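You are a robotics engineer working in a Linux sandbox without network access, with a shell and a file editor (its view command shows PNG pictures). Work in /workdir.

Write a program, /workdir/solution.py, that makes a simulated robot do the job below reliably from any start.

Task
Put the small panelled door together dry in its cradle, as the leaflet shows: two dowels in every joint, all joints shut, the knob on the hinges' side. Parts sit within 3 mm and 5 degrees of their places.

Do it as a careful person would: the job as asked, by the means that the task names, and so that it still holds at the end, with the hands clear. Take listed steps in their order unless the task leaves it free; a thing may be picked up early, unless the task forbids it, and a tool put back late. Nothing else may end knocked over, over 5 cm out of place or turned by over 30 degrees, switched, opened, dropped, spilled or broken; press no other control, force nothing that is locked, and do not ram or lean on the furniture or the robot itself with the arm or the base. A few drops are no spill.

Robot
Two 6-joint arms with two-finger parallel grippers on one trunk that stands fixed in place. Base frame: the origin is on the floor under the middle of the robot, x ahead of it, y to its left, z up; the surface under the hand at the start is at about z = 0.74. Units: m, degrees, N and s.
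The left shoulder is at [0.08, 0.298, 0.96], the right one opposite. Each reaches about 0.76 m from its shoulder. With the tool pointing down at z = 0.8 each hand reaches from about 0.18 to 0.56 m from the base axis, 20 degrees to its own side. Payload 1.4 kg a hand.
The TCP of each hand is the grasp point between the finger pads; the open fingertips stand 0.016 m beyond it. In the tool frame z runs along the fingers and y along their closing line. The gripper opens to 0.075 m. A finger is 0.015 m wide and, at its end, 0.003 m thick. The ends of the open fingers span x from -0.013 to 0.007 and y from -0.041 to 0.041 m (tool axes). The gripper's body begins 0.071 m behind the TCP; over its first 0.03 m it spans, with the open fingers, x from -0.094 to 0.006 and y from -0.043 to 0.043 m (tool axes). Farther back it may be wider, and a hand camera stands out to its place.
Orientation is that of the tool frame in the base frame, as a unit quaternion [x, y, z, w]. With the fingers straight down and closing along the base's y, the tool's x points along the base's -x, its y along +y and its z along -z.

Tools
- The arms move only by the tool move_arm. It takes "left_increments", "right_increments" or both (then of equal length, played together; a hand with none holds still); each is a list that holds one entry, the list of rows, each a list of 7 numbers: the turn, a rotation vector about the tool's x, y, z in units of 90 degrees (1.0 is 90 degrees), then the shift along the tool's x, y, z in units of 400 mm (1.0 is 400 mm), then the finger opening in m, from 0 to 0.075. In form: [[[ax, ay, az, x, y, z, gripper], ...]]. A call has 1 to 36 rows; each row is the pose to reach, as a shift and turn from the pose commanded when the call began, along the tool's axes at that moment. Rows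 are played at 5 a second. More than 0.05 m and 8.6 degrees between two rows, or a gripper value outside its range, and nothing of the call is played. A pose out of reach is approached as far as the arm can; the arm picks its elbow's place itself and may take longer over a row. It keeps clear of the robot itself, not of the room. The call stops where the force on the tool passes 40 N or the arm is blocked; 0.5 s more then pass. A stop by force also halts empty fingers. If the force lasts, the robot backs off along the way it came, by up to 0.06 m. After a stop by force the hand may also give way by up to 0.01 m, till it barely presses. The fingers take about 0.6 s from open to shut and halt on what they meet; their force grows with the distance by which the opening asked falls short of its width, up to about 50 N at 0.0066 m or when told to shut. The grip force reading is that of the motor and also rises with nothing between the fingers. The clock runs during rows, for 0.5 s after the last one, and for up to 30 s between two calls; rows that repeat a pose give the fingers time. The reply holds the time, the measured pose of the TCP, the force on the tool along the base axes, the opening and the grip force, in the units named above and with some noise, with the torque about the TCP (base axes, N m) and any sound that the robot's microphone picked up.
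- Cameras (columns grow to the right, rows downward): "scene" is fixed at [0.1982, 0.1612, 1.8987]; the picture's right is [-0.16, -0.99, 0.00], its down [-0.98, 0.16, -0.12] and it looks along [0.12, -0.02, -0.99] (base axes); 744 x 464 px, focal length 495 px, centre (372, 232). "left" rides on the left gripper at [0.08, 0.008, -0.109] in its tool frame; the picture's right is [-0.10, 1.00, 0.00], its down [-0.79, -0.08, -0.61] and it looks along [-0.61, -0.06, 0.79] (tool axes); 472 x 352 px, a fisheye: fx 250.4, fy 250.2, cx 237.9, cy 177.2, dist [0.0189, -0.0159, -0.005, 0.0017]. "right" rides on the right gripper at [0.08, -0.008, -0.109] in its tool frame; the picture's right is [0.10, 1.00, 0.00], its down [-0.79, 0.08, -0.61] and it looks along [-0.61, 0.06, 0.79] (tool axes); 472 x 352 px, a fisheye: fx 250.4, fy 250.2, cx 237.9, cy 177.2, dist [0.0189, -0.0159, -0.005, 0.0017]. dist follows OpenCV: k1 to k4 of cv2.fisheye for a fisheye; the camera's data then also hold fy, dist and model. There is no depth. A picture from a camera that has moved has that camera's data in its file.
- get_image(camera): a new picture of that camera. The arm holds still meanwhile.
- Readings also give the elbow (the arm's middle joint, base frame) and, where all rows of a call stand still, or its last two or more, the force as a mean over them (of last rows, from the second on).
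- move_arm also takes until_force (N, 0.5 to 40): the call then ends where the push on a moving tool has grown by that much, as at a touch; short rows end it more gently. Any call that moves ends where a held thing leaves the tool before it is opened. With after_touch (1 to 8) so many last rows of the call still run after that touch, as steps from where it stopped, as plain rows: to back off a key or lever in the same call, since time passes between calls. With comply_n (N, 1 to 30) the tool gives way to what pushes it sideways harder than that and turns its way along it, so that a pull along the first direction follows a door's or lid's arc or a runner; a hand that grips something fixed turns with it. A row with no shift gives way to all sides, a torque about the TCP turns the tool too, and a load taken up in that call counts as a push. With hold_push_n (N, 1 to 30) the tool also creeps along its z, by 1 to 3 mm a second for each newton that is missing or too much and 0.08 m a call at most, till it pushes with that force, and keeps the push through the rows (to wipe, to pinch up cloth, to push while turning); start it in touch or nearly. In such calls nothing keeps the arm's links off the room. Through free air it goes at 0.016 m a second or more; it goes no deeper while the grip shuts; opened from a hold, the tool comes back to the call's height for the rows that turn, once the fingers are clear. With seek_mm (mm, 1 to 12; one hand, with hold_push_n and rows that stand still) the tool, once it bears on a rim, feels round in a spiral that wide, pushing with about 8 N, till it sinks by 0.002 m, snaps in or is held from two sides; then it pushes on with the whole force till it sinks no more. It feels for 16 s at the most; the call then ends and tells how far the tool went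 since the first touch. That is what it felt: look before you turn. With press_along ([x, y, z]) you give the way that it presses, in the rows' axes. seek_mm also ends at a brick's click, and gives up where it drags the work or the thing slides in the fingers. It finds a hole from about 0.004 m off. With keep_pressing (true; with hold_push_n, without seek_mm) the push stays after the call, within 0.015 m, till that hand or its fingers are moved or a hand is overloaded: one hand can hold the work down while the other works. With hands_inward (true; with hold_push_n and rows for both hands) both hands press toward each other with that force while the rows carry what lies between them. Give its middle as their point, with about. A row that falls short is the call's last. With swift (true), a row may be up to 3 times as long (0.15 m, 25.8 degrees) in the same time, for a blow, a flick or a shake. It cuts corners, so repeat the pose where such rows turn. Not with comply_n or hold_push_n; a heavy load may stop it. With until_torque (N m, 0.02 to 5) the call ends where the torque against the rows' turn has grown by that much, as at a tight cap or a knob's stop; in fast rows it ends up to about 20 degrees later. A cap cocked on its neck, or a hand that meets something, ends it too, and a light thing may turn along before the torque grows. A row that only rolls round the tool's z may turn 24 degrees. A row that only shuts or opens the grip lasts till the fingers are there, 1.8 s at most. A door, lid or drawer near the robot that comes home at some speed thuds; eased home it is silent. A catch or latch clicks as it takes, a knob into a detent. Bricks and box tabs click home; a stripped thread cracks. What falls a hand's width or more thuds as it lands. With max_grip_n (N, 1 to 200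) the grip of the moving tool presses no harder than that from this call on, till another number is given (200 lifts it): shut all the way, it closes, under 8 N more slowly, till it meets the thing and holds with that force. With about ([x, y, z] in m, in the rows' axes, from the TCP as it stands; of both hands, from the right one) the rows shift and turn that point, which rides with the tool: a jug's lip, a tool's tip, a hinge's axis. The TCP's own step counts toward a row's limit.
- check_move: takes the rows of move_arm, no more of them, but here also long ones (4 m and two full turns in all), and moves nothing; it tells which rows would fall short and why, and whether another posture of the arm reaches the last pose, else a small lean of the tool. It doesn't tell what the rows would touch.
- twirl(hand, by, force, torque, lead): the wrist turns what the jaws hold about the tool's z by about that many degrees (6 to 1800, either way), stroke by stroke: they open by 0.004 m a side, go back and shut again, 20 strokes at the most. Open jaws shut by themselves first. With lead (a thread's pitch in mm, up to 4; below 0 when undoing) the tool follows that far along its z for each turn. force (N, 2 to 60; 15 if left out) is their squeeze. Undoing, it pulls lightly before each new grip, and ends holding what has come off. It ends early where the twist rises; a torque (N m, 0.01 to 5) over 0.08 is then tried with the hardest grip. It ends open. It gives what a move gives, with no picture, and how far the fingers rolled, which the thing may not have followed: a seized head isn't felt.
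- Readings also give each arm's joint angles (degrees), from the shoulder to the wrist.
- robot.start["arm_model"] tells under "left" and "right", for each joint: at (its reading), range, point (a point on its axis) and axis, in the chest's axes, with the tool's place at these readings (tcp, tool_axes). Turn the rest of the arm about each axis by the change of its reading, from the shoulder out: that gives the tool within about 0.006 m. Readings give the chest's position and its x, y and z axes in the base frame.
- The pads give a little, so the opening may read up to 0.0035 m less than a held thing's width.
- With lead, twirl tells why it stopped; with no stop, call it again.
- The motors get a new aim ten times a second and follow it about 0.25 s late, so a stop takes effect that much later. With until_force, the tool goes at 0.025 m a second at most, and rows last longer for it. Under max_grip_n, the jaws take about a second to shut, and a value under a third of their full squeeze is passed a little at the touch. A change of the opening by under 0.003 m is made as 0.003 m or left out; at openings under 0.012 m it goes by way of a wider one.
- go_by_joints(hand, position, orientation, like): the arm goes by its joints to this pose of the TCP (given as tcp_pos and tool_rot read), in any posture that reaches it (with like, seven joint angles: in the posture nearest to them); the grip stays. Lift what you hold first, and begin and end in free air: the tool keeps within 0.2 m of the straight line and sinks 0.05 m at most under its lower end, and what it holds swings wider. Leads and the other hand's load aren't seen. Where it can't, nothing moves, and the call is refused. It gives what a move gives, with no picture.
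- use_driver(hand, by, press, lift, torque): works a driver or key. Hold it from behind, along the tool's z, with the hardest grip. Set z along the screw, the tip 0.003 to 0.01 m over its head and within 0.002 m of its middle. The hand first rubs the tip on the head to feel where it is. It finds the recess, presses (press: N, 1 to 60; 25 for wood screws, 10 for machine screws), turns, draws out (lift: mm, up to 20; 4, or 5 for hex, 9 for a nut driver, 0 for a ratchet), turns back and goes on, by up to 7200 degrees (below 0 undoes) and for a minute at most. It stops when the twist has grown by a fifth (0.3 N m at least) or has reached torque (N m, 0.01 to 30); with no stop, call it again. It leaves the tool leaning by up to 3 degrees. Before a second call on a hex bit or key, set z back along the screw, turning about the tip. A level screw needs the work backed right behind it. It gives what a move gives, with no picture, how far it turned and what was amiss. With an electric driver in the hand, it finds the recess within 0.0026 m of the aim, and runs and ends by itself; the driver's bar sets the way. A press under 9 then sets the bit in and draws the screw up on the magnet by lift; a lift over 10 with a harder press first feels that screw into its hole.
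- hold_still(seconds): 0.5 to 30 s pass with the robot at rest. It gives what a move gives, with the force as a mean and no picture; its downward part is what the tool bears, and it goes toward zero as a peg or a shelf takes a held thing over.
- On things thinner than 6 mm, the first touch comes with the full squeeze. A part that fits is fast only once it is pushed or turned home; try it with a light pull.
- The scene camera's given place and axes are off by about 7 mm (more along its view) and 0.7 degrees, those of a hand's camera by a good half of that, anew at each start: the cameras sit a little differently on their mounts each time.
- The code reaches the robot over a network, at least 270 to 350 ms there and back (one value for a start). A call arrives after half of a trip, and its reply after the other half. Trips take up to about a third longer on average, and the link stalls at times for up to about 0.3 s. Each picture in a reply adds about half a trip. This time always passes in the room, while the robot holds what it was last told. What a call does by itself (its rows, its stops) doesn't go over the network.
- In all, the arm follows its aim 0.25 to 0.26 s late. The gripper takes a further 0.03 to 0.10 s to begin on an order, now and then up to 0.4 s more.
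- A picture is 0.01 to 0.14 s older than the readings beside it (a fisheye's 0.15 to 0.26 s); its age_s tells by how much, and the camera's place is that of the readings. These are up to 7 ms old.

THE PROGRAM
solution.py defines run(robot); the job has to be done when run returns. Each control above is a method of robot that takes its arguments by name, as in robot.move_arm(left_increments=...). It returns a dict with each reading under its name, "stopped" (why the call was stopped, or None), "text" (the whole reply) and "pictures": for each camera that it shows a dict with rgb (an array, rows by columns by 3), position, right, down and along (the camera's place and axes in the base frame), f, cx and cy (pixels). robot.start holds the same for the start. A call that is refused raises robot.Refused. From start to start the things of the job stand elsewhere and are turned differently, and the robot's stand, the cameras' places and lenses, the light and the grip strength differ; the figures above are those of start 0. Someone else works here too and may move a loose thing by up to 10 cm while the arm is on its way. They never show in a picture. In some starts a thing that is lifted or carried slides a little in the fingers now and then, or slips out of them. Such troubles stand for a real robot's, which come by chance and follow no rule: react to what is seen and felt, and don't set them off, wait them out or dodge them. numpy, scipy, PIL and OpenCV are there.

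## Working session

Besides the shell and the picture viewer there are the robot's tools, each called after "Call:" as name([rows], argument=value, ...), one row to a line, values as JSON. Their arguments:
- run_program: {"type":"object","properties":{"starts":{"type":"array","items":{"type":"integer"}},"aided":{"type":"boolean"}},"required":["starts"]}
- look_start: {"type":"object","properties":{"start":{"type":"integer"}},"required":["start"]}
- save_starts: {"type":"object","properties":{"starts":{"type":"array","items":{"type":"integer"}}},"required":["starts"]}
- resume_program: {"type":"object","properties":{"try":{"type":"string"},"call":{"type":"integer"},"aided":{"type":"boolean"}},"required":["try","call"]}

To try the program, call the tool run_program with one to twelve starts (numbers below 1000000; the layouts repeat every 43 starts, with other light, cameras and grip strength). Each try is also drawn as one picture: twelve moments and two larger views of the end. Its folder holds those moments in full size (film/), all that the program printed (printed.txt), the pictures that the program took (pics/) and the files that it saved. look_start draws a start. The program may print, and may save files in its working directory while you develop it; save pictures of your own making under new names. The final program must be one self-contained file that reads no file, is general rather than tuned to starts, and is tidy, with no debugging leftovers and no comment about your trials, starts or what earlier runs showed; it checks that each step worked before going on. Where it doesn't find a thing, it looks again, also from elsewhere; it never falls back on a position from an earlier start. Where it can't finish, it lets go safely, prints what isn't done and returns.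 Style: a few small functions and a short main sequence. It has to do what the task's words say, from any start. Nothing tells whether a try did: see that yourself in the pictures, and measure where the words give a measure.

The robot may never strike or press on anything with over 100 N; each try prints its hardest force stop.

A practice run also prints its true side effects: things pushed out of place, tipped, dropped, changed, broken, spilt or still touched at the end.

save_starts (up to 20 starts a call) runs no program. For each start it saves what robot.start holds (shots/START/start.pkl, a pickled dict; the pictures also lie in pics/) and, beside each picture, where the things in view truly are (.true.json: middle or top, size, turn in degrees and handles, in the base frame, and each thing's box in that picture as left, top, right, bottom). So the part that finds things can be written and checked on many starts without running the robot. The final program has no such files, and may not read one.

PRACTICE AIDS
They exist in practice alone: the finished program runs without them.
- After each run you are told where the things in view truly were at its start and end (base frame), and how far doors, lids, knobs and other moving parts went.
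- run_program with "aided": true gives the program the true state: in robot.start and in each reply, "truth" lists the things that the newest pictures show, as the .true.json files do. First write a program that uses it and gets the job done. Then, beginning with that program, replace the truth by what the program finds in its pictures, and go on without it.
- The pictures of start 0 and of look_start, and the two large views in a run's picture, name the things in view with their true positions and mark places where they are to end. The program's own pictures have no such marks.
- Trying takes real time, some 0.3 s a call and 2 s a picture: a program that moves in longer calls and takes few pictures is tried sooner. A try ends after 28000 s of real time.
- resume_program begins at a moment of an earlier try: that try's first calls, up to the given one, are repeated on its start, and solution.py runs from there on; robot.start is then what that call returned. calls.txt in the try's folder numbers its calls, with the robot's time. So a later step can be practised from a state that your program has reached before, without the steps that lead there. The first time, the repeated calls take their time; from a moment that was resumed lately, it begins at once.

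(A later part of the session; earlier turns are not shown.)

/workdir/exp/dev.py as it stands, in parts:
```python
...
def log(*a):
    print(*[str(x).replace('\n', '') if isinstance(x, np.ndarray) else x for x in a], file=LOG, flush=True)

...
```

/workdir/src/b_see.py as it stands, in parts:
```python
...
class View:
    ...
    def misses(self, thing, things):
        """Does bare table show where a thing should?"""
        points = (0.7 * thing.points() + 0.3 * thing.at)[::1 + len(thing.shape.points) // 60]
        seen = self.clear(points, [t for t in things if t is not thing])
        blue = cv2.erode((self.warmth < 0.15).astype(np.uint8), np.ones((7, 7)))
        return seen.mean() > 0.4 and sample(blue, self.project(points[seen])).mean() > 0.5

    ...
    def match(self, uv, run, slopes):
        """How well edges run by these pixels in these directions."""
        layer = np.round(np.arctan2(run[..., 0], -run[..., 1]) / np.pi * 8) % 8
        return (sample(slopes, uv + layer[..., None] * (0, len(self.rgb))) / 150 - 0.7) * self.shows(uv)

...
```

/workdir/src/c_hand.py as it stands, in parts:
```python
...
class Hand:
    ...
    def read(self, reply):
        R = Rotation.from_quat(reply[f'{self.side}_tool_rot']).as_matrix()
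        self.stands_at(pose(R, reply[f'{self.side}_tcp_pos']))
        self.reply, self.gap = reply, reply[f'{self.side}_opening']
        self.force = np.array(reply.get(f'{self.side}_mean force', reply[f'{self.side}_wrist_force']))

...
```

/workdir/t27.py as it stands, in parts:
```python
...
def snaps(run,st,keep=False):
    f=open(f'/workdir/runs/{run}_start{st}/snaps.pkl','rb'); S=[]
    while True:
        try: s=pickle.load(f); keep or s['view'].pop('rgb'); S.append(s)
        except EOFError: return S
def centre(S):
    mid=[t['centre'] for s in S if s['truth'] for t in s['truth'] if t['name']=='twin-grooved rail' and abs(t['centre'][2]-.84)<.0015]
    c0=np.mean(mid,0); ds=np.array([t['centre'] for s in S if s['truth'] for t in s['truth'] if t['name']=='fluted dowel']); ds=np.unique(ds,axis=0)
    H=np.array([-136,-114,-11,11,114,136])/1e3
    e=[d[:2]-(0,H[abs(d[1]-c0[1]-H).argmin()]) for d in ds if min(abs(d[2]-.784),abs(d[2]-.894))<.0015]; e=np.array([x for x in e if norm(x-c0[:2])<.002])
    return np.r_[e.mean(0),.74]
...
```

```bash
cd /workdir && awk '/MOVE @118/,/TROUBLE/' runs/041_start9/log.txt | grep -v -e '  steer' -e load -e seat -e locate | cut -c1-260 | head -70; awk '/MOVE @197/,/TROUBLE/' runs/041_start9/log.txt | grep steer | head -4; sed -n '150,200p' runs/041_start9/calls.txt | tr '\n' ';'
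```

```text
MOVE @118 left dowel [ 108.3 -105.    20.5] yaw 3 pitch 44 -> [   0. -114.   45.] yaw -30 pitch 44 cost 6.6
    route 0 [106.6  92.9] [0. 0. 0. 0. 0. 0. 0. 0. 0. 0. 0. 0. 0. 0. 0. 0. 0. 0. 0. 0.] least 30
  truth new 122 dowel [545. 305. 784.] -73.0 1
  hover [-1.5  0.1  0.4  0.   0.  -0. ] 0.82 48
  shut 8.7 [-2.   0.6 -3.2  0.2  0.1 -0.1]
    route 0 [150.   0.] [0. 0. 0. 0. 0. 0. 0. 0. 0. 0. 0. 0. 0. 0. 0. 0. 0. 0. 0. 0. 0. 0. 0. 0.] least 30
    route 0 [10.4 81.4] [0. 0. 0. 0. 0. 0. 0. 0.] least 30
  press 7 0 [ 0.9 -1.5 18.7] [-0.5 -0.   0.3] [0.4 0.2 7.4]
   !! 149 time: 285.7 left_tcp_pos: [0.537, 0.056, 0.8098] left_tool_rot: [0.236, 0.898, -0.097, 0.358] left_wrist_force: [-1.0, 1.2, 0.0] left_torque: [-0.01, -0.09, -0.06] left_opening: 0.0087 left_grasp_force: 51.9 left_joint angles: [26.5, 41.5, 0.0, 96.9,
  press 13 12 [-0.4 -1.7 11.3] [-0.4  0.2 -0.3] [-1.   1.2  0. ]
   !! 150 time: 291.0 left_tcp_pos: [0.5369, 0.0562, 0.8052] left_tool_rot: [0.242, 0.895, -0.1, 0.361] left_wrist_force: [-0.1, 1.5, 0.7] left_torque: [-0.07, -0.09, 0.0] left_opening: 0.0087 left_grasp_force: 52.5 left_joint angles: [26.4, 41.9, 0.0, 97.7, -
  press 16 12 [-0.8 -2.8  6.8] [-0.6 -0.2 -1.2] [-0.1  1.5  0.7]
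   !! 151 time: 296.7 left_tcp_pos: [0.537, 0.0561, 0.8013] left_tool_rot: [0.242, 0.895, -0.099, 0.362] left_wrist_force: [-1.6, 0.2, 2.1] left_torque: [0.12, 0.03, 0.12] left_opening: 0.0091 left_grasp_force: 51.5 left_joint angles: [26.4, 42.4, 0.0, 98.0, -
  press 19 12 [-0.5 -2.5  2.9] [-0.5 -0.4 -1.2] [-1.6  0.2  2.1]
   !! 152 time: 302.4 left_tcp_pos: [0.5367, 0.0559, 0.8011] left_tool_rot: [0.243, 0.894, -0.1, 0.364] left_wrist_force: [0.0, 0.7, 1.1] left_torque: [0.05, 0.01, 0.09] left_opening: 0.0091 left_grasp_force: 51.9 left_joint angles: [26.4, 42.3, 0.0, 98.3, -4.
  press 22 12 [-0.6 -2.6  2.7] [-0.6 -0.6 -1.3] [0.  0.7 1.1]
   !! 153 time: 308.6 left_tcp_pos: [0.5363, 0.0561, 0.8014] left_tool_rot: [0.244, 0.893, -0.101, 0.364] left_wrist_force: [-2.7, 0.6, 0.5] left_torque: [0.05, 0.01, -0.06] left_opening: 0.0091 left_grasp_force: 51.9 left_joint angles: [26.4, 42.2, 0.0, 98.5,
  press 25 12 [-1.2 -2.8  2.9] [-0.7 -0.6 -1.5] [-2.7  0.6  0.5]
   !! 154 time: 311.9 left_tcp_pos: [0.5369, 0.0567, 0.7997] left_tool_rot: [0.231, 0.896, -0.093, 0.368] left_wrist_force: [-8.9, 5.2, 10.0] left_torque: [-0.01, -0.09, 0.08] left_opening: 0.0087 left_grasp_force: 51.9 left_joint angles: [26.8, 42.3, 0.0, 98.
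  press 28 12 [0.7 0.  1.3] [-0.5 -1.   0.5] [-8.9  5.2 10. ]
   !! 155 time: 315.2 left_tcp_pos: [0.5363, 0.0558, 0.7997] left_tool_rot: [0.23, 0.895, -0.091, 0.371] left_wrist_force: [-9.6, 5.8, 10.5] left_torque: [-0.09, -0.08, 0.05] left_opening: 0.0087 left_grasp_force: 51.8 left_joint angles: [27.0, 42.2, 0.0, 99.3
  press 28 12 [ 0.4 -0.8  1.2] [-0.4 -1.3  0.6] [-9.6  5.8 10.5]
  press 8 0 [ 0.7 -1.6  3.6] [0.4 0.3 0.2] [ 1.2  0.  11.3]
  press 0 0 [-1.5 -1.4  2.5] [ 0.6  0.9 -0. ] [-0.6  0.4  0. ]
== checkpoint 158 t=321 rss 298 cpu 51
MOVE @158 right dowel [  86.  -274.5   20.6] yaw 15 pitch 32 -> [   0. -136.   45.] yaw 45 pitch 32 cost 5.0
    route 0 [120.1   0. ] [0. 0. 0. 0. 0. 0. 0. 0. 0. 0. 0. 0. 0. 0. 0. 0. 0. 0. 0. 0. 0. 0. 0. 0. 0. 0. 0.] least 30
    route 0 [ 0.  92.9] [0. 0. 0. 0. 0. 0. 0. 0. 0. 0. 0. 0. 0. 0. 0. 0. 0. 0. 0. 0. 0. 0. 0. 0. 0.] least 30
  truth new 163 dowel [545.  55. 787.] 88.0 1
  hover [-0.4 -0.3  0.4  0.   0.   0. ] 0.84 43
  shut 8.4 [ 1.3  0.2 -0.1  0.1 -0.2 -0.1]
    route 0 [150.6   0. ] [0. 0. 0. 0. 0. 0. 0. 0. 0. 0. 0. 0. 0. 0. 0.] least 30
    route 0 [ 3.8 81.4] [0. 0. 0. 0. 0. 0. 0. 0. 0. 0. 0.] least 30
  press 7 0 [ 0.5  0.9 16. ] [ 0.3 -0.2  0. ] [2.3 1.7 5.8]
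  press 13 12 [-0.1  1.   7.9] [ 0.1  0.4 -0.2] [-1.2  0.5 10.7]
   !! 192 time: 384.6 left_tcp_pos: [0.147, 0.4904, 1.0201] left_tool_rot: [-0.497, 0.867, 0.027, -0.021] left_wrist_force: [-0.1, 0.2, 0.7] left_torque: [0.01, 0.0, 0.01] left_opening: 0.0277 left_grasp_force: 0.1 left_joint angles: [-61.9, -3.4, 0.0, 98.9, 8
  press 16 12 [ 0.3  0.7 -1. ] [ 0.1  0.4 -0.4] [-1.3 -0.4 -0.2]
   !! 193 time: 389.7 left_tcp_pos: [0.147, 0.4903, 1.0201] left_tool_rot: [-0.497, 0.867, 0.027, -0.021] left_wrist_force: [0.6, 0.3, -0.3] left_torque: [0.02, -0.01, -0.01] left_opening: 0.0277 left_grasp_force: 0.2 left_joint angles: [-61.9, -3.4, 0.0, 98.9
  press 19 12 [ 1.  -1.  -2.5] [-0.1 -0.4 -1. ] [-1.7 -2.2  1.8]
   !! 194 time: 395.2 left_tcp_pos: [0.147, 0.4903, 1.0201] left_tool_rot: [-0.497, 0.867, 0.027, -0.021] left_wrist_force: [-0.4, 0.0, 0.1] left_torque: [0.01, -0.01, 0.02] left_opening: 0.0277 left_grasp_force: 0.0 left_joint angles: [-61.9, -3.4, 0.0, 98.9,
  press 22 12 [-0.3  0.2 -3.2] [-0.1 -0.8 -0.9] [-2.8 -1.5  0.9]
  press 8 0 [-0.9  1.8 -2.8] [-0.  -0.5 -0.1] [-1.4 -0.3  9. ]
  press 0 0 [-1.9 -0.5 -3.3] [-0.3  0.2  0.1] [-4.7 -2.7  0.3]
== checkpoint 197 t=400 rss 298 cpu 54
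MOVE @197 left dowel [-129.4 -247.8   20.2] yaw -78 pitch 20 -> [  0. 114.  45.] yaw -0 pitch 20 cost 3.4
    route 0 [120.3   0. ] [0. 0. 0. 0. 0. 0. 0. 0. 0. 0. 0. 0. 0. 0. 0. 0. 0. 0. 0. 0. 0. 0. 0. 0. 0. 0. 0. 0.] least 30
    route 0 [ 0.  93.2] [0. 0. 0. 0. 0. 0. 0. 0. 0. 0. 0. 0. 0. 0. 0. 0. 0. 0. 0. 0. 0. 0. 0. 0. 0. 0. 0. 0. 0. 0.] least 30
  truth new 202 dowel [545.  34. 784.] -61.0 0
  hover [0. 0. 0. 0. 0. 0.] 0.0 0
  shut 0.0 [ 90.9 237.6 194.2  22.9 -35.2  28.2]
  trouble in a move: the fingers missed the dowel
TROUBLE the fingers missed the dowel @ 223
      steer 153.66395875631633 [-242.7  575.    94.8] [101.  -56.3  62.7  10.8  16.2  28.9]
      steer 147.66395875631633 [177.1 364.6 -80.1] [47.6 10.9 -1.5 -6.9 -2.4 21.2]
      steer 134.96723523301486 [185.1 354.2 -65.7] [ 46.6  19.5 -21.8   4.2  -2.8  20.6]
      steer 122.27051170971336 [185.  352.7 -53.3] [ 46.5  19.9 -25.2   7.2  -2.8  20.6]
150 291.0 s move_arm;151 296.7 s move_arm;152 302.4 s move_arm;153 308.6 s move_arm;154 311.9 s move_arm;155 315.2 s move_arm;156 317.4 s move_arm;157 319.4 s move_arm;158 320.8 s move_arm;159 325.3 s move_arm;160 331.1 s move_arm;161 337.2 s move_arm;162 339.2 s move_arm;163 339.5 s get_image;164 341.3 s move_arm;165 342.7 s move_arm;166 343.9 s move_arm;167 345.1 s move_arm;168 346.3 s move_arm;169 347.5 s move_arm;170 348.9 s move_arm;171 349.2 s get_image;172 352.0 s move_arm;173 354.8 s move_arm;174 355.1 s get_image;175 356.6 s move_arm;176 358.3 s move_arm;177 360.3 s move_arm;178 360.6 s get_image;179 362.4 s move_arm;180 363.6 s move_arm;181 364.8 s move_arm;182 366.1 s move_arm;183 366.4 s get_image;184 368.0 s move_arm;185 369.2 s move_arm;186 370.4 s move_arm;187 371.6 s move_arm;188 372.9 s move_arm;189 374.1 s move_arm;190 375.9 s move_arm;191 380.1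 s move_arm;192 384.6 s move_arm;193 389.7 s move_arm;194 395.2 s move_arm;195 397.2 s move_arm;196 399.0 s move_arm;197 400.4 s move_arm;198 404.4 s move_arm;199 410.8 s move_arm;200 412.1 s move_arm;
```

```bash
cd /workdir && awk '/MOVE @292/,/MOVE @379/' runs/041_start26/log.txt | grep -v -e '  steer' -e route -e '!!' -e locate | cut -c1-150 | head -60; awk '/MOVE @193/,/MOVE @235/' runs/041_start36/log.txt | grep -v -e '  steer' -e route -e '!!' -e locate | cut -c1-150; sed -n '322,334p' runs/041_start26/calls.txt | tr '\n' ';'
```

```text
MOVE @292 right dowel [ 153.3 -309.6   21. ] yaw 6 pitch 44 -> [   0. -114.   45.] yaw 15 pitch 44 cost 6.2
  truth new 297 dowel [545. 110. 785.] 75.0 0
  GONE 297 [('dowel', array([ 124.1, -143.8,   20.7]))]
  hover [ 1.4 -2.4  0.1 -0.1  0.   0.3] 0.83 48
  shut 8.5 [-3.7 -1.3 -5.  -0.4  1.   0. ]
  load [-0.4 -0.2 -0.3 -0.1  0.1 -0. ] 0.62 24
  load [-0.1  0.1 -0.   0.   0.1  0. ] 0.62 24
  load [-0.  0.  0. -0.  0.  0.] 0.67 24
  seat [-0.4  0.4 -0. ] 0.86 96
  load [-0.  0. -0.  0.  0.  0.] 0.67 24
  seat [-0.6  0.5 -0. ] 0.84 89
  press 7 0 [ 0.6 -0.4 16.7] [-0.2 -0.1  0.2] [-0.6 -0.5  7.8]
  press 13 12 [ 1.9 -1.2  7.3] [-0.5 -0.3 -1.2] [-0.3 -0.5 -0.4]
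  press 16 12 [ 1.3 -0.3  3.4] [ 0.  -0.6 -0.9] [ 0.9 -0.1 -0.7]
  press 19 12 [ 2.  -0.9  3.1] [-0.1 -1.1 -0.6] [0.3 1.2 0.2]
  press 22 12 [ 2.1 -0.7  3. ] [ 0.  -1.2 -0.7] [ 0.2  1.3 -0.2]
  press 25 12 [1.1 0.3 2.8] [ 0.3 -1.3 -0.3] [-2.5 -1.9  2.7]
  press 28 12 [0.  1.8 3. ] [ 0.9 -1.5  0.5] [-4.4 -3.8  2.4]
  press 28 12 [0.9 1.1 2.1] [ 1.  -1.7  0.2] [-5.7 -3.3  4.9]
  press 28 12 [0.9 0.8 3. ] [ 1.  -1.6  0.3] [-1.8 -2.2  3.2]
  press 8 0 [1.4 1.7 5.7] [ 0.4 -0.4  0.2] [-0.5 -0.2  8.3]
  press 0 0 [-0.3  0.6  3.3] [0.1 0.  0.1] [ 1.2  0.5 -1. ]
== checkpoint 334 t=715 rss 291 cpu 59
  truth new 340 dowel [545.   5. 788.] 85.0 1
  seen dowel [136.  45.] 1.4 [-0.3  0.2  1.4 -0.  -0.  -0. ] 0.85 36
  seen dowel [-136.   45.] -0.8 [-0.1 -0.3 -0.8  0.   0.  -0. ] 0.97 34
  seen dowel [114.  45.] -0.8 [-0.2  0.5 -0.7 -0.  -0.   0. ] 0.64 52
  seen dowel [11. 45.] -0.8 [-0.2 -0.  -0.3 -0.  -0.  -0. ] 0.91 30
  seen dowel [-11.  45.] -0.1 [-0.1 -0.1 -0.   0.  -0.   0. ] 0.94 35
  seen dowel [-114.   45.] 3.2 [-0.1 -0.3  3.5  0.   0.  -0. ] 0.85 46
AGAIN MOVE @345 left dowel [  -0.1 -114.3   48.5] yaw -60 pitch 32 -> [   0. -114.   45.] yaw -60 pitch 32 cost 2.9
  hover [ 1.1 -0.6 -0.   0.   0.   0.1] 0.62 30
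  shut 8.6 [-1.5  0.7 -3.3  0.4 -0.3 -0.1]
  load [ 1.  -0.   0.8 -0.  -0.1 -0. ] 0.62 8
  press 16 12 [ 0.6 -1.2  4.8] [-0.8 -1.2 -1.3] [ 0.9 -0.6 -1.2]
  press 19 12 [1.2 0.3 4.4] [-0.3 -0.5 -0.3] [0.1 0.1 0. ]
  press 22 12 [1.5 0.2 4.4] [-0.4 -0.8 -0.5] [-0.3  1.4  1.7]
  press 25 12 [1.8 1.4 4.1] [-0.1 -0.8 -0.1] [ 0.  -0.3  2.9]
  press 28 12 [1.5 1.5 4. ] [ 0.1 -1.1  0.4] [-5.6  2.8  2.1]
  press 28 12 [1.2 1.2 3.7] [ 0.  -1.2  0.4] [-5.2  2.9  1.2]
  press 28 12 [0.8 1.1 4. ] [ 0.  -1.   0.6] [-5.9  2.5  1.1]
  press 8 0 [2.2 1.  5. ] [ 0.6 -0.5  0.3] [ 1.3 -1.3 11.8]
  press 0 0 [0.5 1.6 4.1] [1.  0.5 0.3] [-4.   1.9  2.8]
  seen dowel [136.  45.] 1.3 [-0.2  0.3  1.4 -0.  -0.   0. ] 0.93 29
  seen dowel [-136.   45.] -1.0 [-0.1 -0.1 -0.9  0.   0.  -0. ] 0.99 26
  seen dowel [114.  45.] -0.9 [-0.1  0.6 -0.6 -0.  -0.   0. ] 0.79 52
  seen dowel [-11.  45.] -0.5 [-0.2  0.1  0.  -0.  -0.  -0. ] 0.95 21
  seen dowel [-114.   45.] 2.8 [-0.3 -0.2  3.2  0.  -0.  -0. ] 0.94 38
AGAIN MOVE @379 left dowel [  -0.3 -114.2   48.2] yaw -60 pitch 32 -> [   0. -114.   45.] yaw -60 pitch 32 cost 3.0
MOVE @193 right dowel [ 129.7 -329.2   20.7] yaw 8 pitch 32 -> [   0. -114.   45.] yaw -0 pitch 32 cost 5.0
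  truth new 198 dowel [545. 234. 784.] 47.0 0
  GONE 198 [('rack', array([  20. , -325.3,   11. ])), ('dowel', array([ 123.3, -100.8,   20.6])), ('dowel', array([  63.1, -470.9,   21. ]))]
  hover [ 4.8  0.1  1.6 -0.   0.1 -0.1] 0.72 48
  shut 8.7 [-1.8  1.6 -1.4 -0.2  1.   0.3]
  truth new 205 dowel [ 676. -208.  766.] -3.0 0
  load [-0.1  0.   0.1  0.   0.   0. ] 0.39 30
  load [-0.   0.1  0.3  0.   0.   0. ] 0.43 30
  SLID [-0.1  0.   5.   0.   1.2  0. ] 0.76
  load [-0. -0.  0. -0.  0. -0.] 0.61 27
  seat [-0.5  0.1 -0. ] 0.76 87
  load [-0.1 -0.  -0.  -0.   0.  -0. ] 0.63 27
  seat [-0.4  0.1  0. ] 0.72 86
  press 7 0 [-0.6  2.  17.3] [0.5 0.3 0.4] [2.4 1.8 7.9]
  press 13 12 [-0.6  2.7  8.2] [0.4 0.3 0. ] [ 3.1  1.5 12.2]
  press 16 12 [-0.6  3.2  3.2] [ 0.6 -0.2 -0.4] [ 4.4  3.2 15.8]
  press 19 12 [-0.4  1.1  3.1] [ 0.1 -0.5 -0.5] [-1.9 -0.1  1.9]
  press 22 12 [-0.3  1.1  3. ] [ 0.2 -0.7 -0.2] [-0.7 -0.8  2.7]
  press 25 12 [-0.4  1.   2.5] [ 0.4  0.  -2.6] [-4.8 -4.1  2.5]
  press 28 12 [-0.6  1.4  3. ] [ 0.3 -1.1  0.8] [-5.9 -5.5  0.3]
  press 28 12 [-1.3  2.9  3. ] [-0.  -0.1  1.2] [-6.  -5.7  0.6]
  press 28 12 [-1.1  2.   2.3] [ 0.2 -0.7  1.2] [-6.1 -5.3  0.6]
  press 8 0 [-1.   4.9  3. ] [0.1 0.6 1. ] [ 0.6 -0.2 11.8]
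  press 0 0 [-2.8  3.7  2. ] [-0.1  0.8  1. ] [-2.8 -3.2  1.4]
== checkpoint 235 t=469 rss 293 cpu 51
MOVE @235 left dowel [-167.7   35.3   19.9] yaw -19 pitch 20 -> [ 0. 11. 45.] yaw -15 pitch 20 cost 3.1
322 669.3 s move_arm;323 671.4 s move_arm;324 676.2 s move_arm;325 681.6 s move_arm;326 687.1 s move_arm;327 693.0 s move_arm;328 699.0 s move_arm;329 702.1 s move_arm;330 705.4 s move_arm;331 708.7 s move_arm;332 711.5 s move_arm;333 713.5 s move_arm;334 714.8 s move_arm;
```

```bash
cd /workdir
awk '/MOVE @78/,/TROUBLE/' runs/041_start14/log.txt | cut -c1-150; grep -n 'stock' runs/041_start14/log.txt | cut -c1-700 | head -1; grep -B12 -A3 'TROUBLE the left' runs/041_start14/log.txt | cut -c1-170
```

```text
MOVE @78 right dowel [ 74.2 -97.6  20.6] yaw 32 pitch 20 -> [   0. -136.   45.] yaw 30 pitch 20 cost 4.2
    route 0 [ 0.  92.9] [0. 0. 0. 0. 0. 0. 0. 0. 0. 0. 0. 0. 0. 0. 0. 0. 0. 0.] least 30
  hover [ 7.8  4.3  0.4 -0.   0.1 -0. ] 0.81 48
      steer 33.35879385936157 [-2.7 -2.3 -3.9] [-0.1 -0.7  2.2 -0.7  0.   0. ]
      steer 27.35879385936157 [-16.   -9.6 -28.2] [-0.1  2.   1.7  1.6 -0.1  0.1]
   !! 84 time: 176.1 left_tcp_pos: [0.14, 0.4901, 0.9987] left_tool_rot: [-0.501, 0.866, 0.002, -0.002] left_wrist_force: [1.3, 0.0, 0.5] left_torque:
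  trouble in a move: the right arm was stopped: stopped in row 2 (right hand): the force on the tool passed its limit at 40 N (the readings are from a
TROUBLE the right arm was stopped: stopped in row 2 (right hand): the force on the tool passed its limit at 40 N (the readings are from after the stop
129:stock [('lea', 201, -353, 10), ('rac', 20, -325, 11), ('kno', -176, -324, 22), ('sta', -147, 207, 14), ('pan', -147, 147, 66), ('pan', -146, 267, 66), ('mid', 15, 215, 55), ('end', 119, 359, 55), ('end', 24, 404, 55), ('dow', -155, 25, 20), ('dow', -78, 27, 20), ('dow', -112, -290, 20), ('dow', 74, -98, 21), ('dow', -56, -300, 21), ('dow', -74, -146, 20), ('dow', 158, -97, 21), ('dow', -48, -178, 20), ('dow', 160, -46, 21), ('dow', 122, -396, 21), ('dow', 96, -473, 22), ('dow', 120, -445, 21)] 21 dowels 12
    grooves [0.9 0. ]
  shades end rail [89.9  0. ]
      steer 33.29305767198141 [15.5  6.3  1.3] [-0.3 -2.   3.4 -6.4  1.3  0.1]
      steer 27.29305767198141 [20.  10.5  8.5] [ 0.  -2.2  2.  -6.4  1.3  0.1]
      steer 17.646528835990704 [14.   6.  14.8] [-0.1 -3.3  2.6 -4.9  0.8 -0.2]
      steer 8.0 [10.4  4.8 22.4] [-0.  -3.5  1.3 -2.6  0.6 -0.2]
      steer 4 [ 7.5  2.7 25.3] [-0.  -3.6  0.9 -1.3  0.2 -0.2]
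      steer 1.5 [11.   5.6 26.9] [-0.1 -3.  -0.7 -1.   0.9 -0.2]
      steer 0 [12.2  6.9 27.2] [ 0.  -2.6 -1.4 -0.8  0.9 -0.2]
      steer -0.5 [ 9.4  4.4 24.1] [-0.1 -2.5 -0.9 -0.5  0.9 -0.1]
   !! 575 time: 1150.2 left_tcp_pos: [0.5401, 0.4861, 0.8762] left_tool_rot: [0.878, -0.405, -0.165, -0.194] left_wrist_force: [-5.4, -1.6, 0.1] left_torque: [0.03, -0.04
  trouble in a move: the left arm was stopped: stopped in row 3 (left hand): the arm was blocked (hand on something outside); the commanded pose is now the measured one
TROUBLE the left arm was stopped: stopped in row 3 (left hand): the arm was blocked (hand on something outside); the commanded pose is now the measured one @ 575
    route 0 [54.7  0. ] [0. 0. 0. 0. 0. 0. 0. 0. 0. 0. 0. 0. 0. 0. 0. 0. 0. 0. 0. 0. 0. 0. 0. 0. 0. 0. 0. 0. 0. 0. 0. 0. 0. 0.] least 30
    route 0 [0. 0.] [0. 0. 0. 0. 0. 0. 0. 0. 0. 0. 0. 0. 0. 0. 0. 0. 0. 0. 0. 0. 0. 0. 0. 0. 0. 0. 0. 0.] least 30
  sight [0.5 0.2 0.3 0.1 0.1 0.2] 0.91 258
```

```bash
cd /workdir && python tab.py 041 rail -a | cut -c1-190; python tab.py 041 stile -a | grep -v -e '^$' -e '##'| cut -c1-190;  python tab.py 041 panel | grep -v -e '^$' | tr '\n' ' ' | cut -c1-1500
```

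```text
## start5
  347 L middle r  [0, 100] y-0 p28 n1 s0 7:8 12:2 16:2 19:2 22:0 25:-4 28:-4 8:1 0:1 
  388 L end rail  [125, 100] y-0 p-0 n1 s0 7:2 12:1 16:0 8:1 0:0 
  427 L end rail  [-125, 100] y-90 p15 n1 s0 7:3 12:1 16:1 8:1 0:1 

## start9
  508 L end rail  [125, 100] y-0 p64 n1 s5 7:13 12:3 16:2 19:0 22:-0 8:2 0:2 
  550 L end rail  [-125, 100] y-90 p64 n1 s4 7:19 13:2 12:2 16:2 19:2 22:-0 25:-2 28:-1 8:-2 0:-4 
  595 L middle r  [0, 100] y-90 p28 n1 s0 7:2 12:1 16:0 8:-0 0:-0 

## start11
  460 R end rail  [-125, 100] y-0 p52 n1 s0 7:3 12:0 16:0 8:0 0:1 
  500 L end rail  [125, 100] y-90 p28 n6 s0 7:23 13:21 16:21 19:21 0:19 7:19 13:20 16:21 19:21 0:20 7:20 13:21 16:20 19:21 0:18 7:19 13:20  the end rail does not go in @ 666
  750 L end rail  [125, 100] y-90 p28 n1 s0 7:3 12:1 16:2 19:2 22:2 25:1 28:-2 28:-5 28:-6 8:-4 0:-4 
  796 L middle r  [0, 100] y-0 p15 n1 s0 7:3 12:2 16:2 19:3 22:4 25:3 28:-0 28:-3 28:-3 8:0 0:-1 

## start12
  320 L end rail  [-125, 100] y-90 p40 n1 s0 7:21 13:3 12:2 16:2 19:2 22:1 25:-2 28:-7 28:-8 28:-10 8:-5 0:-4 
  366 L end rail  [125, 100] y-0 p15 n1 s0 7:9 12:2 16:1 8:1 0:1 
  404 L middle r  [0, 100] y-0 p15 n1 s0 7:20 13:18 16:1 12:-0 16:-0 8:-0 0:0 

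## start14
  488 L middle r  [0, 100] y-0 p15 n1 s0 7:0 12:-2 16:-2 8:-2 0:-2 
  524 L end rail  [125, 100] y-90 p28 n1 s0 7:1 12:-2 16:-2 8:-2 0:-2 
  561 L end rail  [-125, 100] y-90 p28 n0 s1  the left arm was stopped: stopped in row 3
  667 L end rail T [-70, 55] y-90 p15 n0 s0  
  695 R end rail  [-125, 100] y-0 p15 n1 s0 7:1 12:-1 16:-1 8:-1 0:-1 

## start15
  364 L end rail  [125, 100] y-0 p40 n1 s0 7:12 12:3 16:4 19:4 22:-0 25:-0 8:2 0:1 
  406 L end rail  [-125, 100] y-90 p28 n1 s0 7:5 12:3 16:3 19:4 22:4 25:3 28:-2 28:-3 8:1 the end rail has strayed from its place @ 
  525 L middle r  [0, 100] y-0 p28 n1 s0 7:6 12:2 16:3 19:4 22:3 25:-1 28:-1 8:1 0:0 

## start20
  336 L end rail  [-125, 100] y-0 p15 n1 s0 7:3 12:2 16:2 19:2 22:2 25:-0 28:-5 28:-8 28:-11 8:-6 0:-6 
  380 L end rail  [125, 100] y-0 p15 n1 s0 7:12 12:3 16:2 19:2 22:2 25:-1 28:-5 28:-7 28:-8 8:-5 0:-3 
  424 L middle r  [0, 100] y-0 p15 n1 s0 7:8 12:1 16:1 8:0 0:1 

## start24
  393 L middle r  [0, 100] y-90 p28 n1 s0 7:2 12:2 16:2 19:2 22:2 25:-1 28:-5 28:-7 28:-8 8:-5 0:-5 
  437 L end rail  [125, 100] y-0 p15 n1 s0 7:6 12:1 16:1 8:1 0:0 
  476 R end rail  [-125, 100] y-0 p15 n1 s0 7:19 13:19 16:19 19:2 12:0 16:0 8:-0 0:-2 

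## start26

## start29
  349 L end rail  [125, 100] y-0 p15 n1 s0 7:8 12:3 16:3 19:3 22:3 25:2 28:-1 28:-2 28:-3 8:1 0:1 
  392 R middle r  [0, 100] y-0 p15 n1 s0 7:1 12:-0 16:-1 8:-0 0:-1 
  430 L end rail T [-16, 55] y-90 p28 n0 s0  
  459 R end rail  [-125, 100] y-0 p15 n1 s0 7:1 12:-0 16:-1 8:-1 0:-1 

## start34
  349 L end rail  [-125, 100] y-0 p15 n1 s0 7:4 12:3 16:3 19:4 22:4 25:2 28:-4 28:-6 28:-8 8:-5 0:-4 
  391 L middle r  [0, 100] y-0 p15 n1 s0 7:7 12:2 16:2 19:3 22:3 25:1 28:-4 28:-5 28:-7 8:-4 0:-3 
  435 L end rail  [125, 100] y-90 p15 n1 s0 7:8 12:2 16:2 19:2 22:0 25:-2 28:-7 28:-11 28:-13 8:-11 0:-11 

## start36

  909 L knob sti  [0, 178] y90 p-0 n2 s0 7:20 13:20 16:20 19:19 0:18 7:20 13:20 16:20 19:3 12:-0 16:-0 8:-1 0:-1 
  960 L knob sti  [0, 178] y90 p-0 n1 s0 7:13 12:0 16:-1 8:-1 0:-1 
  832 L knob sti T [-80, 22] y-70 p-0 n0 s0  
  859 L knob sti  [0, 178] y-90 p-0 n1 s0 7:2 12:-8 16:-10 19:-10 8:-11 0:-10 
  917 R knob sti  [0, 178] y90 p30 n1 s0 7:2 12:-1 16:-1 8:-2 0:-3 
## start5   .p24  .p24 ## start9 ## start11   .p32  895 L panel  [62, 99] y-90 p32 n2 s0   ## start12   449 L panel  [62, 99] y-90 p8 n8 s0     .p24 ## start14   742 R panel  [-62, 99] y90 p32 n2 s0     817 L panel  [62, 99] y-90 p24 n4 s0   ## start15   .p24  .p24 ## start20   .p16  .p8 ## start24   .p24  574 L panel  [-62, 99] y-90 p24 n2 s0   ## start26 ## start29   .p32  552 L panel  [62, 99] y-90 p24 n2 s0   ## start34   487 L panel  [62, 99] y-90 p8 n8 s0  the panel does not go in @ 684   773 L panel  [62, 99] y-90 p8 n6 s0     922 L panel  [-62, 99] y-90 p16 n2 s0   ## start36 
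```

```bash
cd /workdir && cat > pf.py <<'E'
import sys,re
txt=open(f'runs/{sys.argv[1]}/log.txt').read()
for blk in re.split(r'\n(?=(?:AGAIN )?MOVE)',txt)[1:]:
    L=blk.split('\n')
    if 'panel' not in L[0] or (len(sys.argv)>2 and '@'+sys.argv[2]+' ' not in L[0]): continue
    print(L[0][5:150]); row=[]
    for l in L[1:]:
        if l.startswith(('== check','TROUBLE')): break
        if l.startswith('  feed'):
            m=re.match(r'  feed (\S+) \[(.*?)\]',l); p=[float(x) for x in m[2].split()]; row.append('%.0f:(%.1f %.1f %.0f)'%(float(m[1]),*p))
        elif l.startswith(('  SLID','  shut')) or (l.startswith('  seat') and '-s' in sys.argv):
            print('  ',l)
        elif row and 'steer' not in l: print('    ',' '.join(row[:9]),'...' if len(row)>9 else '',row[-1] if len(row)>9 else ''); row=[]
    if row: print('    ',' '.join(row[:9]),'...' if len(row)>9 else '',row[-1] if len(row)>9 else '')
E
python pf.py 041_start34; python pf.py 041_start12; python pf.py 041_start14
```

```text
@487 left panel [-59.8 240.1  66.3] yaw 95 pitch 8 -> [ 0.  62.5 99. ] yaw -90 pitch 8 cost 3.4
     shut 4.1 [ 0.2 -0.3 -1.5  0.   0.2 -0.2]
     0:(0.2 -0.0 1) 2:(0.0 0.3 0) 4:(-0.3 -0.4 0) 6:(-0.3 -1.7 2) 8:(0.8 -1.6 4) 10:(1.5 -1.4 5) 12:(4.9 -2.4 7)  
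     0:(0.5 0.2 2) 2:(0.5 -0.4 -0) 4:(0.2 -1.3 1) 6:(1.0 -2.3 2) 8:(1.5 -2.2 4) 10:(2.2 -2.0 5) 12:(3.4 -1.9 7)  
     0:(1.1 0.0 -0) 2:(1.5 -0.2 1) 4:(0.8 -0.7 1) 6:(0.7 -1.1 2) 8:(1.9 -1.5 4) 10:(1.8 -1.4 5) 12:(1.9 -1.2 7)  
     0:(0.9 -1.4 3) 2:(1.2 -1.2 5) 4:(2.0 -2.0 6)  
     0:(1.6 -0.3 1) 2:(1.6 -0.1 -0) 4:(1.3 -0.2 1) 6:(1.7 -1.4 2) 8:(1.4 -1.4 4) 10:(2.8 -1.5 6)  
     0:(0.1 -0.6 1) 2:(-0.0 0.1 1) 4:(0.3 -1.0 1) 6:(1.3 -1.9 2) 8:(1.3 -2.5 4) 10:(1.6 -2.8 6)  
     0:(-0.8 0.1 -1) 2:(-0.4 -0.1 -0) 4:(1.0 -1.1 0) 6:(1.9 -1.1 2) 8:(1.9 -1.6 4) 10:(2.2 -1.9 6) 12:(2.2 -2.5 7)  
     0:(-0.3 0.1 0) 2:(0.3 0.1 0) 4:(0.3 -0.9 1) 6:(0.9 -1.9 3) 8:(1.4 -2.5 5) 10:(2.1 -2.3 6)  
@773 left panel [-59.9 240.4  66.1] yaw 95 pitch 8 -> [ 0.  62.5 99. ] yaw -90 pitch 8 cost 3.4
     shut 4.1 [ 0.7 -0.1 -0.1 -0.   0.  -0. ]
     0:(0.2 -0.3 1) 2:(-0.0 -0.4 0) 4:(0.2 -1.3 -0) 6:(0.8 -1.7 2) 8:(1.4 -2.2 3) 10:(2.2 -1.9 5) 12:(1.9 -2.0 6)  
     0:(0.3 -0.3 0) 2:(0.2 0.0 0) 4:(1.3 -1.2 1) 6:(0.6 -1.6 2) 8:(0.4 -1.9 3) 10:(1.3 -2.1 5) 12:(1.7 -1.6 7)  
     0:(1.8 -0.5 2) 2:(1.6 -0.1 4) 4:(1.9 -1.0 6)  
     0:(1.4 0.5 2) 2:(1.7 0.4 4) 4:(2.0 -0.8 6)  
     0:(0.0 -0.1 -0) 2:(-0.2 -0.1 -0) 4:(-0.3 -0.7 0) 6:(0.7 -2.1 2) 8:(0.8 -2.3 4) 10:(1.6 -1.7 5) 12:(2.0 -1.6 6)  
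     0:(0.4 -0.3 1) 2:(0.4 0.9 0) 4:(-0.1 -0.1 0) 6:(0.7 -1.0 -0) 8:(0.3 -0.6 1) 10:(0.5 -0.1 0) 12:(0.7 -0.2 1) 14:(0.8 -0.1 3) 21:(0.7 -0.5 4) ... 121:(1.4 -0.2 7)
@922 left panel [-69.5 359.4  65.8] yaw 94 pitch 16 -> [  0.  -62.5  99. ] yaw -90 pitch 16 cost 3.0
     shut 4.1 [ 0.8  0.9  0.8  0.1 -0.1  0.1]
     0:(-0.3 -0.6 0) 2:(0.3 -0.9 0) 4:(0.4 -2.1 -0) 6:(1.1 -2.7 1) 8:(0.8 -2.9 3) 10:(1.7 -2.2 4) 12:(1.9 -2.3 6)  
     0:(-0.7 0.2 0) 2:(0.5 -0.1 -0) 4:(0.4 -0.8 -0) 6:(0.2 -1.0 -1) 8:(0.4 -0.6 -1) 10:(0.4 -0.4 0) 12:(0.8 -0.2 0) 14:(1.5 -0.2 2) 21:(1.7 0.1 4) ... 121:(1.9 -0.6 6)
@449 left panel [-173.4  228.2   67. ] yaw 60 pitch 8 -> [ 0.  62.5 99. ] yaw -90 pitch 8 cost 2.9
     shut 4.2 [-1.  -0.6 -0.5  0.   0.  -0. ]
     0:(-0.7 0.8 -0) 2:(-0.3 0.1 0) 4:(-0.4 -0.6 -0) 6:(-0.6 -1.5 2) 8:(0.5 -1.4 3) 10:(0.7 -1.3 5) 12:(1.3 -1.4 6)  
     0:(-0.6 0.2 -1) 2:(-0.3 0.2 -1) 4:(-0.1 -0.6 0) 6:(0.2 -1.4 2) 8:(0.2 -1.7 3) 10:(0.8 -1.8 5) 12:(2.4 -1.8 7)  
     0:(0.1 0.6 0) 2:(0.5 0.6 0) 4:(-0.4 0.4 1) 6:(-0.6 -0.6 2) 8:(0.8 -1.1 3) 10:(1.6 -1.3 4) 12:(1.6 -1.3 6)  
     0:(0.7 -0.0 2) 2:(0.3 0.3 3) 4:(1.0 -0.9 5)  
     0:(-0.4 0.4 -1) 2:(0.2 -0.0 1) 4:(-0.7 -0.9 0) 6:(-0.7 -1.7 2) 8:(0.6 -1.7 4) 10:(1.6 -1.5 5) 12:(1.3 -1.9 6)  
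     SLID [-0.2 -0.  -2.5 -0.2 -0.8  0.2] 0.69
     SLID [-0.3 -0.3 -2.4 -0.3  8.  -0.6] 0.44
     0:(-0.1 -0.5 2) 2:(-0.8 -0.1 0) 4:(-1.1 -0.5 -1) 6:(-1.1 -0.3 -2) 8:(-0.1 -0.6 -1) 10:(-0.6 0.3 -2) 12:(-0.3 0.5 -0) 14:(-0.6 0.6 -1) 21:(2.2 2.6 6)  
     SLID [-0.6 -0.1  5.3 -0.5 -7.3  0.4] 0.58
     0:(0.1 -0.3 2) 2:(-0.5 -0.3 -1) 4:(0.3 -1.2 1) 6:(0.9 -1.4 2) 8:(0.7 -1.3 4) 10:(0.8 -1.2 5) 12:(2.7 -1.2 7)  
     0:(-0.5 0.5 -1) 2:(-0.3 0.1 0) 4:(-0.3 -0.4 1) 6:(0.0 -0.1 2) 8:(-0.4 -0.2 -0) 10:(-0.1 0.7 -0) 12:(-0.2 1.0 1) 14:(-0.1 0.7 3) 21:(-0.3 0.7 2) ... 121:(-0.1 0.4 7)
@648 left panel [-113.5  332.4   66.1] yaw 60 pitch 24 -> [  0.  -62.5  99. ] yaw -90 pitch 24 cost 2.9
     shut 4.2 [-1.   0.5 -1.3 -0.1  0.3  0.2]
     0:(0.7 0.2 0) 2:(-0.6 0.9 -1) 4:(-0.8 0.0 -0) 6:(-0.4 -0.8 2) 8:(-1.1 -1.0 -0) 10:(-0.9 -0.2 -1) 12:(-0.0 -0.2 0) 14:(0.1 -0.0 2) 21:(0.8 0.8 2) ... 121:(-0.3 -0.6 5)
@742 right panel [-147.5  147.6   66.3] yaw 89 pitch 32 -> [  0.  -62.5  99. ] yaw 90 pitch 32 cost 6.4
     shut 4.2 [-1.4 -0.7 -2.2 -0.1  0.1  0.1]
     SLID [-0.4 -0.1 -2.8 -0.2  3.8  0.2] 0.68
     0:(0.3 -0.1 -1) 2:(0.3 0.6 2) 4:(-0.6 1.5 0) 6:(-1.3 1.2 -1) 8:(0.0 1.2 1) 10:(-0.3 0.5 0) 12:(0.4 0.8 1) 14:(0.7 0.6 -1) 21:(1.3 -2.6 6)  
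     0:(0.2 -0.4 1) 2:(-0.1 -0.3 1) 4:(-0.5 1.0 -1) 6:(-1.8 1.0 -0) 8:(-0.1 0.0 4) 10:(0.2 0.6 0) 12:(0.5 0.5 0) 14:(-0.0 -0.2 -2) 21:(1.1 -0.4 6) ... 121:(0.3 0.4 5)
@817 left panel [-146.2  267.8   66.2] yaw 89 pitch 24 -> [ 0.  62.5 99. ] yaw -90 pitch 24 cost 4.1
     shut 4.2 [-0.5  0.7  0.2  0.2  0.2 -0.1]
     0:(-0.2 -0.1 0) 2:(0.1 -0.2 0) 4:(0.5 -0.9 1) 6:(-0.2 -1.7 1) 8:(-0.4 -1.6 2) 10:(-0.3 -1.5 4) 12:(1.3 -2.0 6)  
     0:(-0.1 0.3 2) 2:(-0.6 0.6 -1) 4:(-0.8 -0.2 -1) 6:(-0.4 -1.3 1) 8:(0.3 -1.8 3) 10:(0.4 -1.6 4) 12:(1.2 -1.3 6)  
     0:(0.3 0.7 -1) 2:(0.1 -0.9 0) 4:(-0.9 -1.6 -0) 6:(-0.7 -2.3 2) 8:(-0.5 -1.8 3) 10:(-0.2 -2.2 4) 12:(0.7 -2.0 6)  
     0:(-1.2 -0.1 -1) 2:(-0.5 0.0 0) 4:(-1.0 -0.9 1) 6:(0.0 -2.1 1) 8:(-0.4 -1.7 3) 10:(-1.5 -0.0 -0) 12:(-0.1 0.1 0) 14:(-0.3 0.0 1) 21:(0.5 -0.3 4) ... 121:(0.7 0.5 6)
```

```bash
cd /workdir && awk '/MOVE @500/,/TROUBLE/' runs/041_start11/log.txt | grep -v -e '  steer' -e route -e '!!'  | cut -c1-120 | head -34; echo; awk '/MOVE @1092/,/zzz/' runs/041_start11/log.txt | grep -v -e route | cut -c1-140 | head -34; awk '/MOVE @859/,/press 16/' runs/041_start20/log.txt | grep -v -e '  steer' -e route -e '!!'  | cut -c1-120
```

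```text
MOVE @500 left end rail [102.  243.1  55. ] yaw 47 pitch 28 -> [  0. 125. 100.] yaw -90 pitch 28 cost 5.1
  truth new 505 end rail [495. -56. 840.] 89.0 0
  hover [ 5.8  0.2 -1.8 -0.5 -0.8 -0.5] 0.56 225
  hover [ 1.8  1.1 -0.1 -0.2 -0.   0.3] 0.93 225
    grooves [-0.2 -0.1]
  shades end rail [73.4  0. ]
  shut 23.5 [ 0.1  0.1 -1.4  0.  -0.1  0.1]
  load [-0.3 -0.   0.2  0.8  0.3  0.4] 0.79 154
  load [-0.7  0.3  0.2 -0.   0.3  0.7] 0.79 179
  locate [ 0.1 -0.5 -0.3  0.1  0.5  0.1] 0.77 257
  load [-0.3 -0.   0.2  0.4  0.1  0.1] 0.54 184
  seat [-0.2 -0.3 -0. ] 0.45 46
  locate [-0.3 -0.3 -0.7 -0.   0.5  0.1] 0.84 274
  load [ 0.1 -0.1  0.  -0.4 -0.1 -0.2] 0.68 182
  seat [-0.  -0.2  0. ] 0.79 29
  press 7 0 [ 4.   0.6 22.6] [ 0.1 -0.9  0.1] [ 2.  -0.1  7.9]
  press 13 12 [ 2.1  1.1 21.4] [ 0.2 -0.5 -0. ] [-0.2 -0.9 12.5]
  press 16 12 [ 2.6  0.4 20.6] [ 0.1 -0.3  0.1] [-0.1  0.1 16.8]
  press 19 12 [ 3.1  0.5 20.7] [ 0.1 -0.6  0.1] [-1.9 -0.4 19.6]
  press 0 0 [-0.2  0.  18.8] [-0.1 -0.  -0. ] [ 1.9 -0.1 -0.8]
  truth new 543 dowel [494. 206. 783.] 106.0 5
  load [-0.5  0.2  0.3 -0.4 -0.6  0.3] 0.8 182
  locate [ 0.  -0.4 -0.9  0.1  0.5  0.1] 0.81 293
  load [-0.  -0.1 -0.  -0.  -0.1 -0.1] 0.73 186
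  seat [ 0.1 -0.1 -0. ] 0.59 50
  locate [-0.  -0.4 -0.8  0.1  0.5  0.1] 0.8 243
  load [ 0.   0.   0.  -0.1 -0.1  0. ] 0.76 185
  seat [-0.3 -0.1 -0. ] 0.59 21
  press 7 0 [ 1.6  0.4 19.3] [ 0.  -0.4  0. ] [ 0.3 -0.3  7.6]
  press 13 12 [ 2.3  0.1 20.1] [-0.  -0.6  0.1] [-0.8 -0.9 13.8]
  press 16 12 [ 2.8 -0.6 20.6] [-0.2 -0.6  0.1] [-1.4  0.  15.6]
  press 19 12 [ 2.8 -0.3 20.9] [-0.1 -0.3  0.3] [ 1.9 -0.4 19.8]
  press 0 0 [-0.2  0.1 19.7] [ 0.   0.3 -0. ] [-2.7 -0.  -1.4]
  load [-0.4  0.1  0.2 -0.1 -0.   0.1] 0.78 185

MOVE @1092 right dowel [  46.9 -510.4   20.6] yaw -12 pitch 32 -> [  0. -11. 155.] yaw 75 pitch 32 cost 4.9
  truth new 1096 dowel [495.  81. 894.] 163.0 1
  hover [-0.2 -1.6  0.7  0.   0.  -0.2] 0.83 48
      steer 24.129343170152502 [-10.5  -5.2  -4.2] [-0.2 -0.   0.4  1.5 -1.9  1.7]
      steer 18.129343170152502 [-7.9 -3.5 -2.6] [-0.1  0.   0.   1.6 -1.3  1.2]
      steer 8.0 [-2.8 -2.7 -0.1] [-0.3 -0.2  0.2  0.3 -0.2  0.7]
      steer 4 [-3.  -1.1 -0.1] [-0.1 -0.1  0.1  0.7 -0.3  0.4]
      steer 1.5 [-1.4 -1.3 -0.6] [-0.2 -0.1  0.4 -0.4  0.1 -0. ]
  shut 8.6 [-1.2 -2.3  1.1  0.  -0.1 -0.2]
  load [-0.6 -0.2 -0.1 -0.1  0.1 -0. ] 0.82 34
  load [ 0.   0.   0.1  0.  -0.   0. ] 0.85 34
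  locate [-0.3 -2.1  3.  -1.5  0.2  1.3] 0.15 555
  truth new 1111 dowel [497. -44. 894.] -122.0 1
  locate [-1.3 -4.5 -0.7 -0.8  0.1  1.6] 0.26 550
  locate [ 0.6 -4.8 -4.8  0.1  0.7  1.7] 0.25 551
  trouble in a move: the door does not show as it should
   !! 1115 time: 2115.3 left_tcp_pos: [0.1407, 0.4904, 0.9999] left_tool_rot: [-0.499, 0.867, 0.003, 0.001] left_wrist_force: [0.6, -1.0, -0
TROUBLE the right arm was stopped: stopped in row 4 (right hand): the force on the tool passed its limit at 40 N (the readings are from afte
   !! 1117 time: 2118.6 left_tcp_pos: [0.1407, 0.4903, 0.9999] left_tool_rot: [-0.499, 0.867, 0.003, 0.001] left_wrist_force: [0.8, 0.5, -0.
Traceback (most recent call last):
  File "solution.py", line 1909, in run
    f(robot)
    ~^^^^^^^
  File "solution.py", line 1919, in run
    job.park()
    ~~~~~~~~^^
  File "solution.py", line 1477, in park
    self.go(self.busy, self.busy.tool_at(self.busy.parked()), HEADROOM)
    ~~~~~~~^^^^^^^^^^^^^^^^^^^^^^^^^^^^^^^^^^^^^^^^^^^^^^^^^^^^^^^^^^^^
  File "solution.py", line 1472, in go
    hand.travel(across)
    ~~~~~~~~~~~^^^^^^^^
  File "solution.py", line 701, in travel
    self.play_rows(list(joints) + [path[-1]] * rest)
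MOVE @859 left knob stile [-128.1  -80.6   22.5] yaw -70 pitch -0 -> [  0.    0.  177.5] yaw -90 pitch -0 cost 3.9
  truth new 863 knob stile [255.  36. 762.] -70.0 0
  hover [-0.2 -0.2 -0.9 -0.2 -0.2  0. ] 0.95 112
  shut 23.7 [-1.3  1.2 -1.7  0.3  0.1 -0. ]
  load [ 0.5 -0.2  0.  -0.  -0.2 -0.2] 0.98 53
  load [-0.  -0.   0.2 -0.1 -0.1  0. ] 1.0 52
  locate [-0.2 -1.   0.3  0.1  0.2 -0. ] 0.95 97
  load [-0.  0.  0. -0.  0.  0.] 0.96 52
  seat [0. 0. 0.] 0.0 0
  locate [-3.3 -0.9 -9.7  0.1 -1.   0. ] 0.83 92
  load [-0.  0.  0. -0. -0.  0.] 0.97 52
  seat [0. 0. 0.] 0.0 0
  press 7 0 [-4.7 -3.1  2.2] [-0.1  1.5  0. ] [2.2 0.2 1.4]
  press 12 12 [-2.9 -3.2 -8.3] [-0.4  0.7 -0.2] [-2.2  3.3  4.4]
  press 16 12 [-2.7 -4.2 -9.7] [-1.2 -0.  -0.2] [-2.3  3.3 13.5]
```

```bash
cd /workdir && cat > t29.py <<'E'
from t27 import *
for st in map(int,sys.argv[2:]):
    S=snaps(sys.argv[1],st); c=centre(S); H=np.array([-136,-114,-11,11,114,136]); hist={}
    for s in S:
        for t in s['truth'] or []:
            d=(np.array(t['centre'])-c)*1000
            if t['name']=='fluted dowel' and abs(d[0])<4 and min(abs(d[1]-H))<4 and min(abs(d[2]-46),abs(d[2]-156))<6:
                h=hist.setdefault((int(H[abs(d[1]-H).argmin()]),d[2]>100),[]); v=(t['tilt'],int(round(d[2])))
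                if not h or h[-1][1:]!=v: h.append((s['call'],*v))
    print(st,{k[0]*1+0.5*k[1]:h for k,h in hist.items() if max(x[1] for x in h)>=2})
E
python t29.py 041 11 24 15 5 29 34 14 20 12 9
```

```text
11 {np.float64(-136.0): [(158, 0, 45), (440, 1, 45), (460, 0, 45), (505, 2, 45), (847, 1, 45), (1013, 2, 45), (1096, 1, 45)], np.float64(114.0): [(200, 0, 44), (440, 1, 44), (460, 0, 44), (589, 4, 43), (612, 3, 43), (742, 2, 44), (847, 1, 44)], np.float64(-114.0): [(240, 1, 44), (440, 0, 44), (460, 1, 44), (1013, 2, 44), (1096, 1, 44)], np.float64(136.0): [(279, 2, 46), (440, 2, 47), (460, 2, 46), (543, 5, 43), (612, 4, 43), (742, 1, 43), (800, 1, 44)], np.float64(11.5): [(1096, 1, 154), (1111, 2, 154)]}
24 {np.float64(-136.0): [(179, 0, 44), (526, 2, 44), (578, 1, 44)], np.float64(-114.0): [(345, 1, 44), (526, 2, 44), (1109, 1, 44)]}
15 {np.float64(-11.0): [(164, 0, 44), (574, 2, 44), (626, 1, 44)], np.float64(-136.0): [(205, 0, 44), (345, 1, 44), (364, 0, 44), (518, 2, 44)], np.float64(-114.0): [(287, 2, 47), (345, 2, 48), (364, 0, 44), (518, 1, 44)]}
5 {np.float64(11.0): [(199, 0, 44), (392, 2, 44), (633, 1, 44)], np.float64(-135.5): [(661, 1, 155), (947, 3, 155), (980, 2, 154)], np.float64(136.5): [(699, 1, 154), (980, 2, 154)], np.float64(-113.5): [(909, 2, 155)]}
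29 {}
34 {np.float64(-11.0): [(120, 0, 44), (439, 1, 44), (1114, 2, 44)], np.float64(114.0): [(185, 1, 44), (1114, 2, 44)], np.float64(-114.0): [(224, 0, 44), (395, 1, 44), (1114, 2, 44)], np.float64(-136.0): [(304, 0, 44), (395, 1, 44), (1114, 3, 44), (1248, 2, 44)], np.float64(11.0): [(349, 1, 44), (439, 2, 44), (893, 1, 44), (1114, 2, 44)]}
14 {}
20 {np.float64(136.0): [(336, 1, 45), (428, 2, 45), (519, 1, 45), (652, 2, 45), (711, 1, 45)]}
12 {np.float64(136.0): [(161, 1, 44), (949, 2, 44)], np.float64(11.0): [(320, 1, 45), (449, 2, 44), (746, 1, 44)]}
9 {np.float64(-136.0): [(202, 0, 44), (346, 2, 44), (599, 1, 44)]}
```

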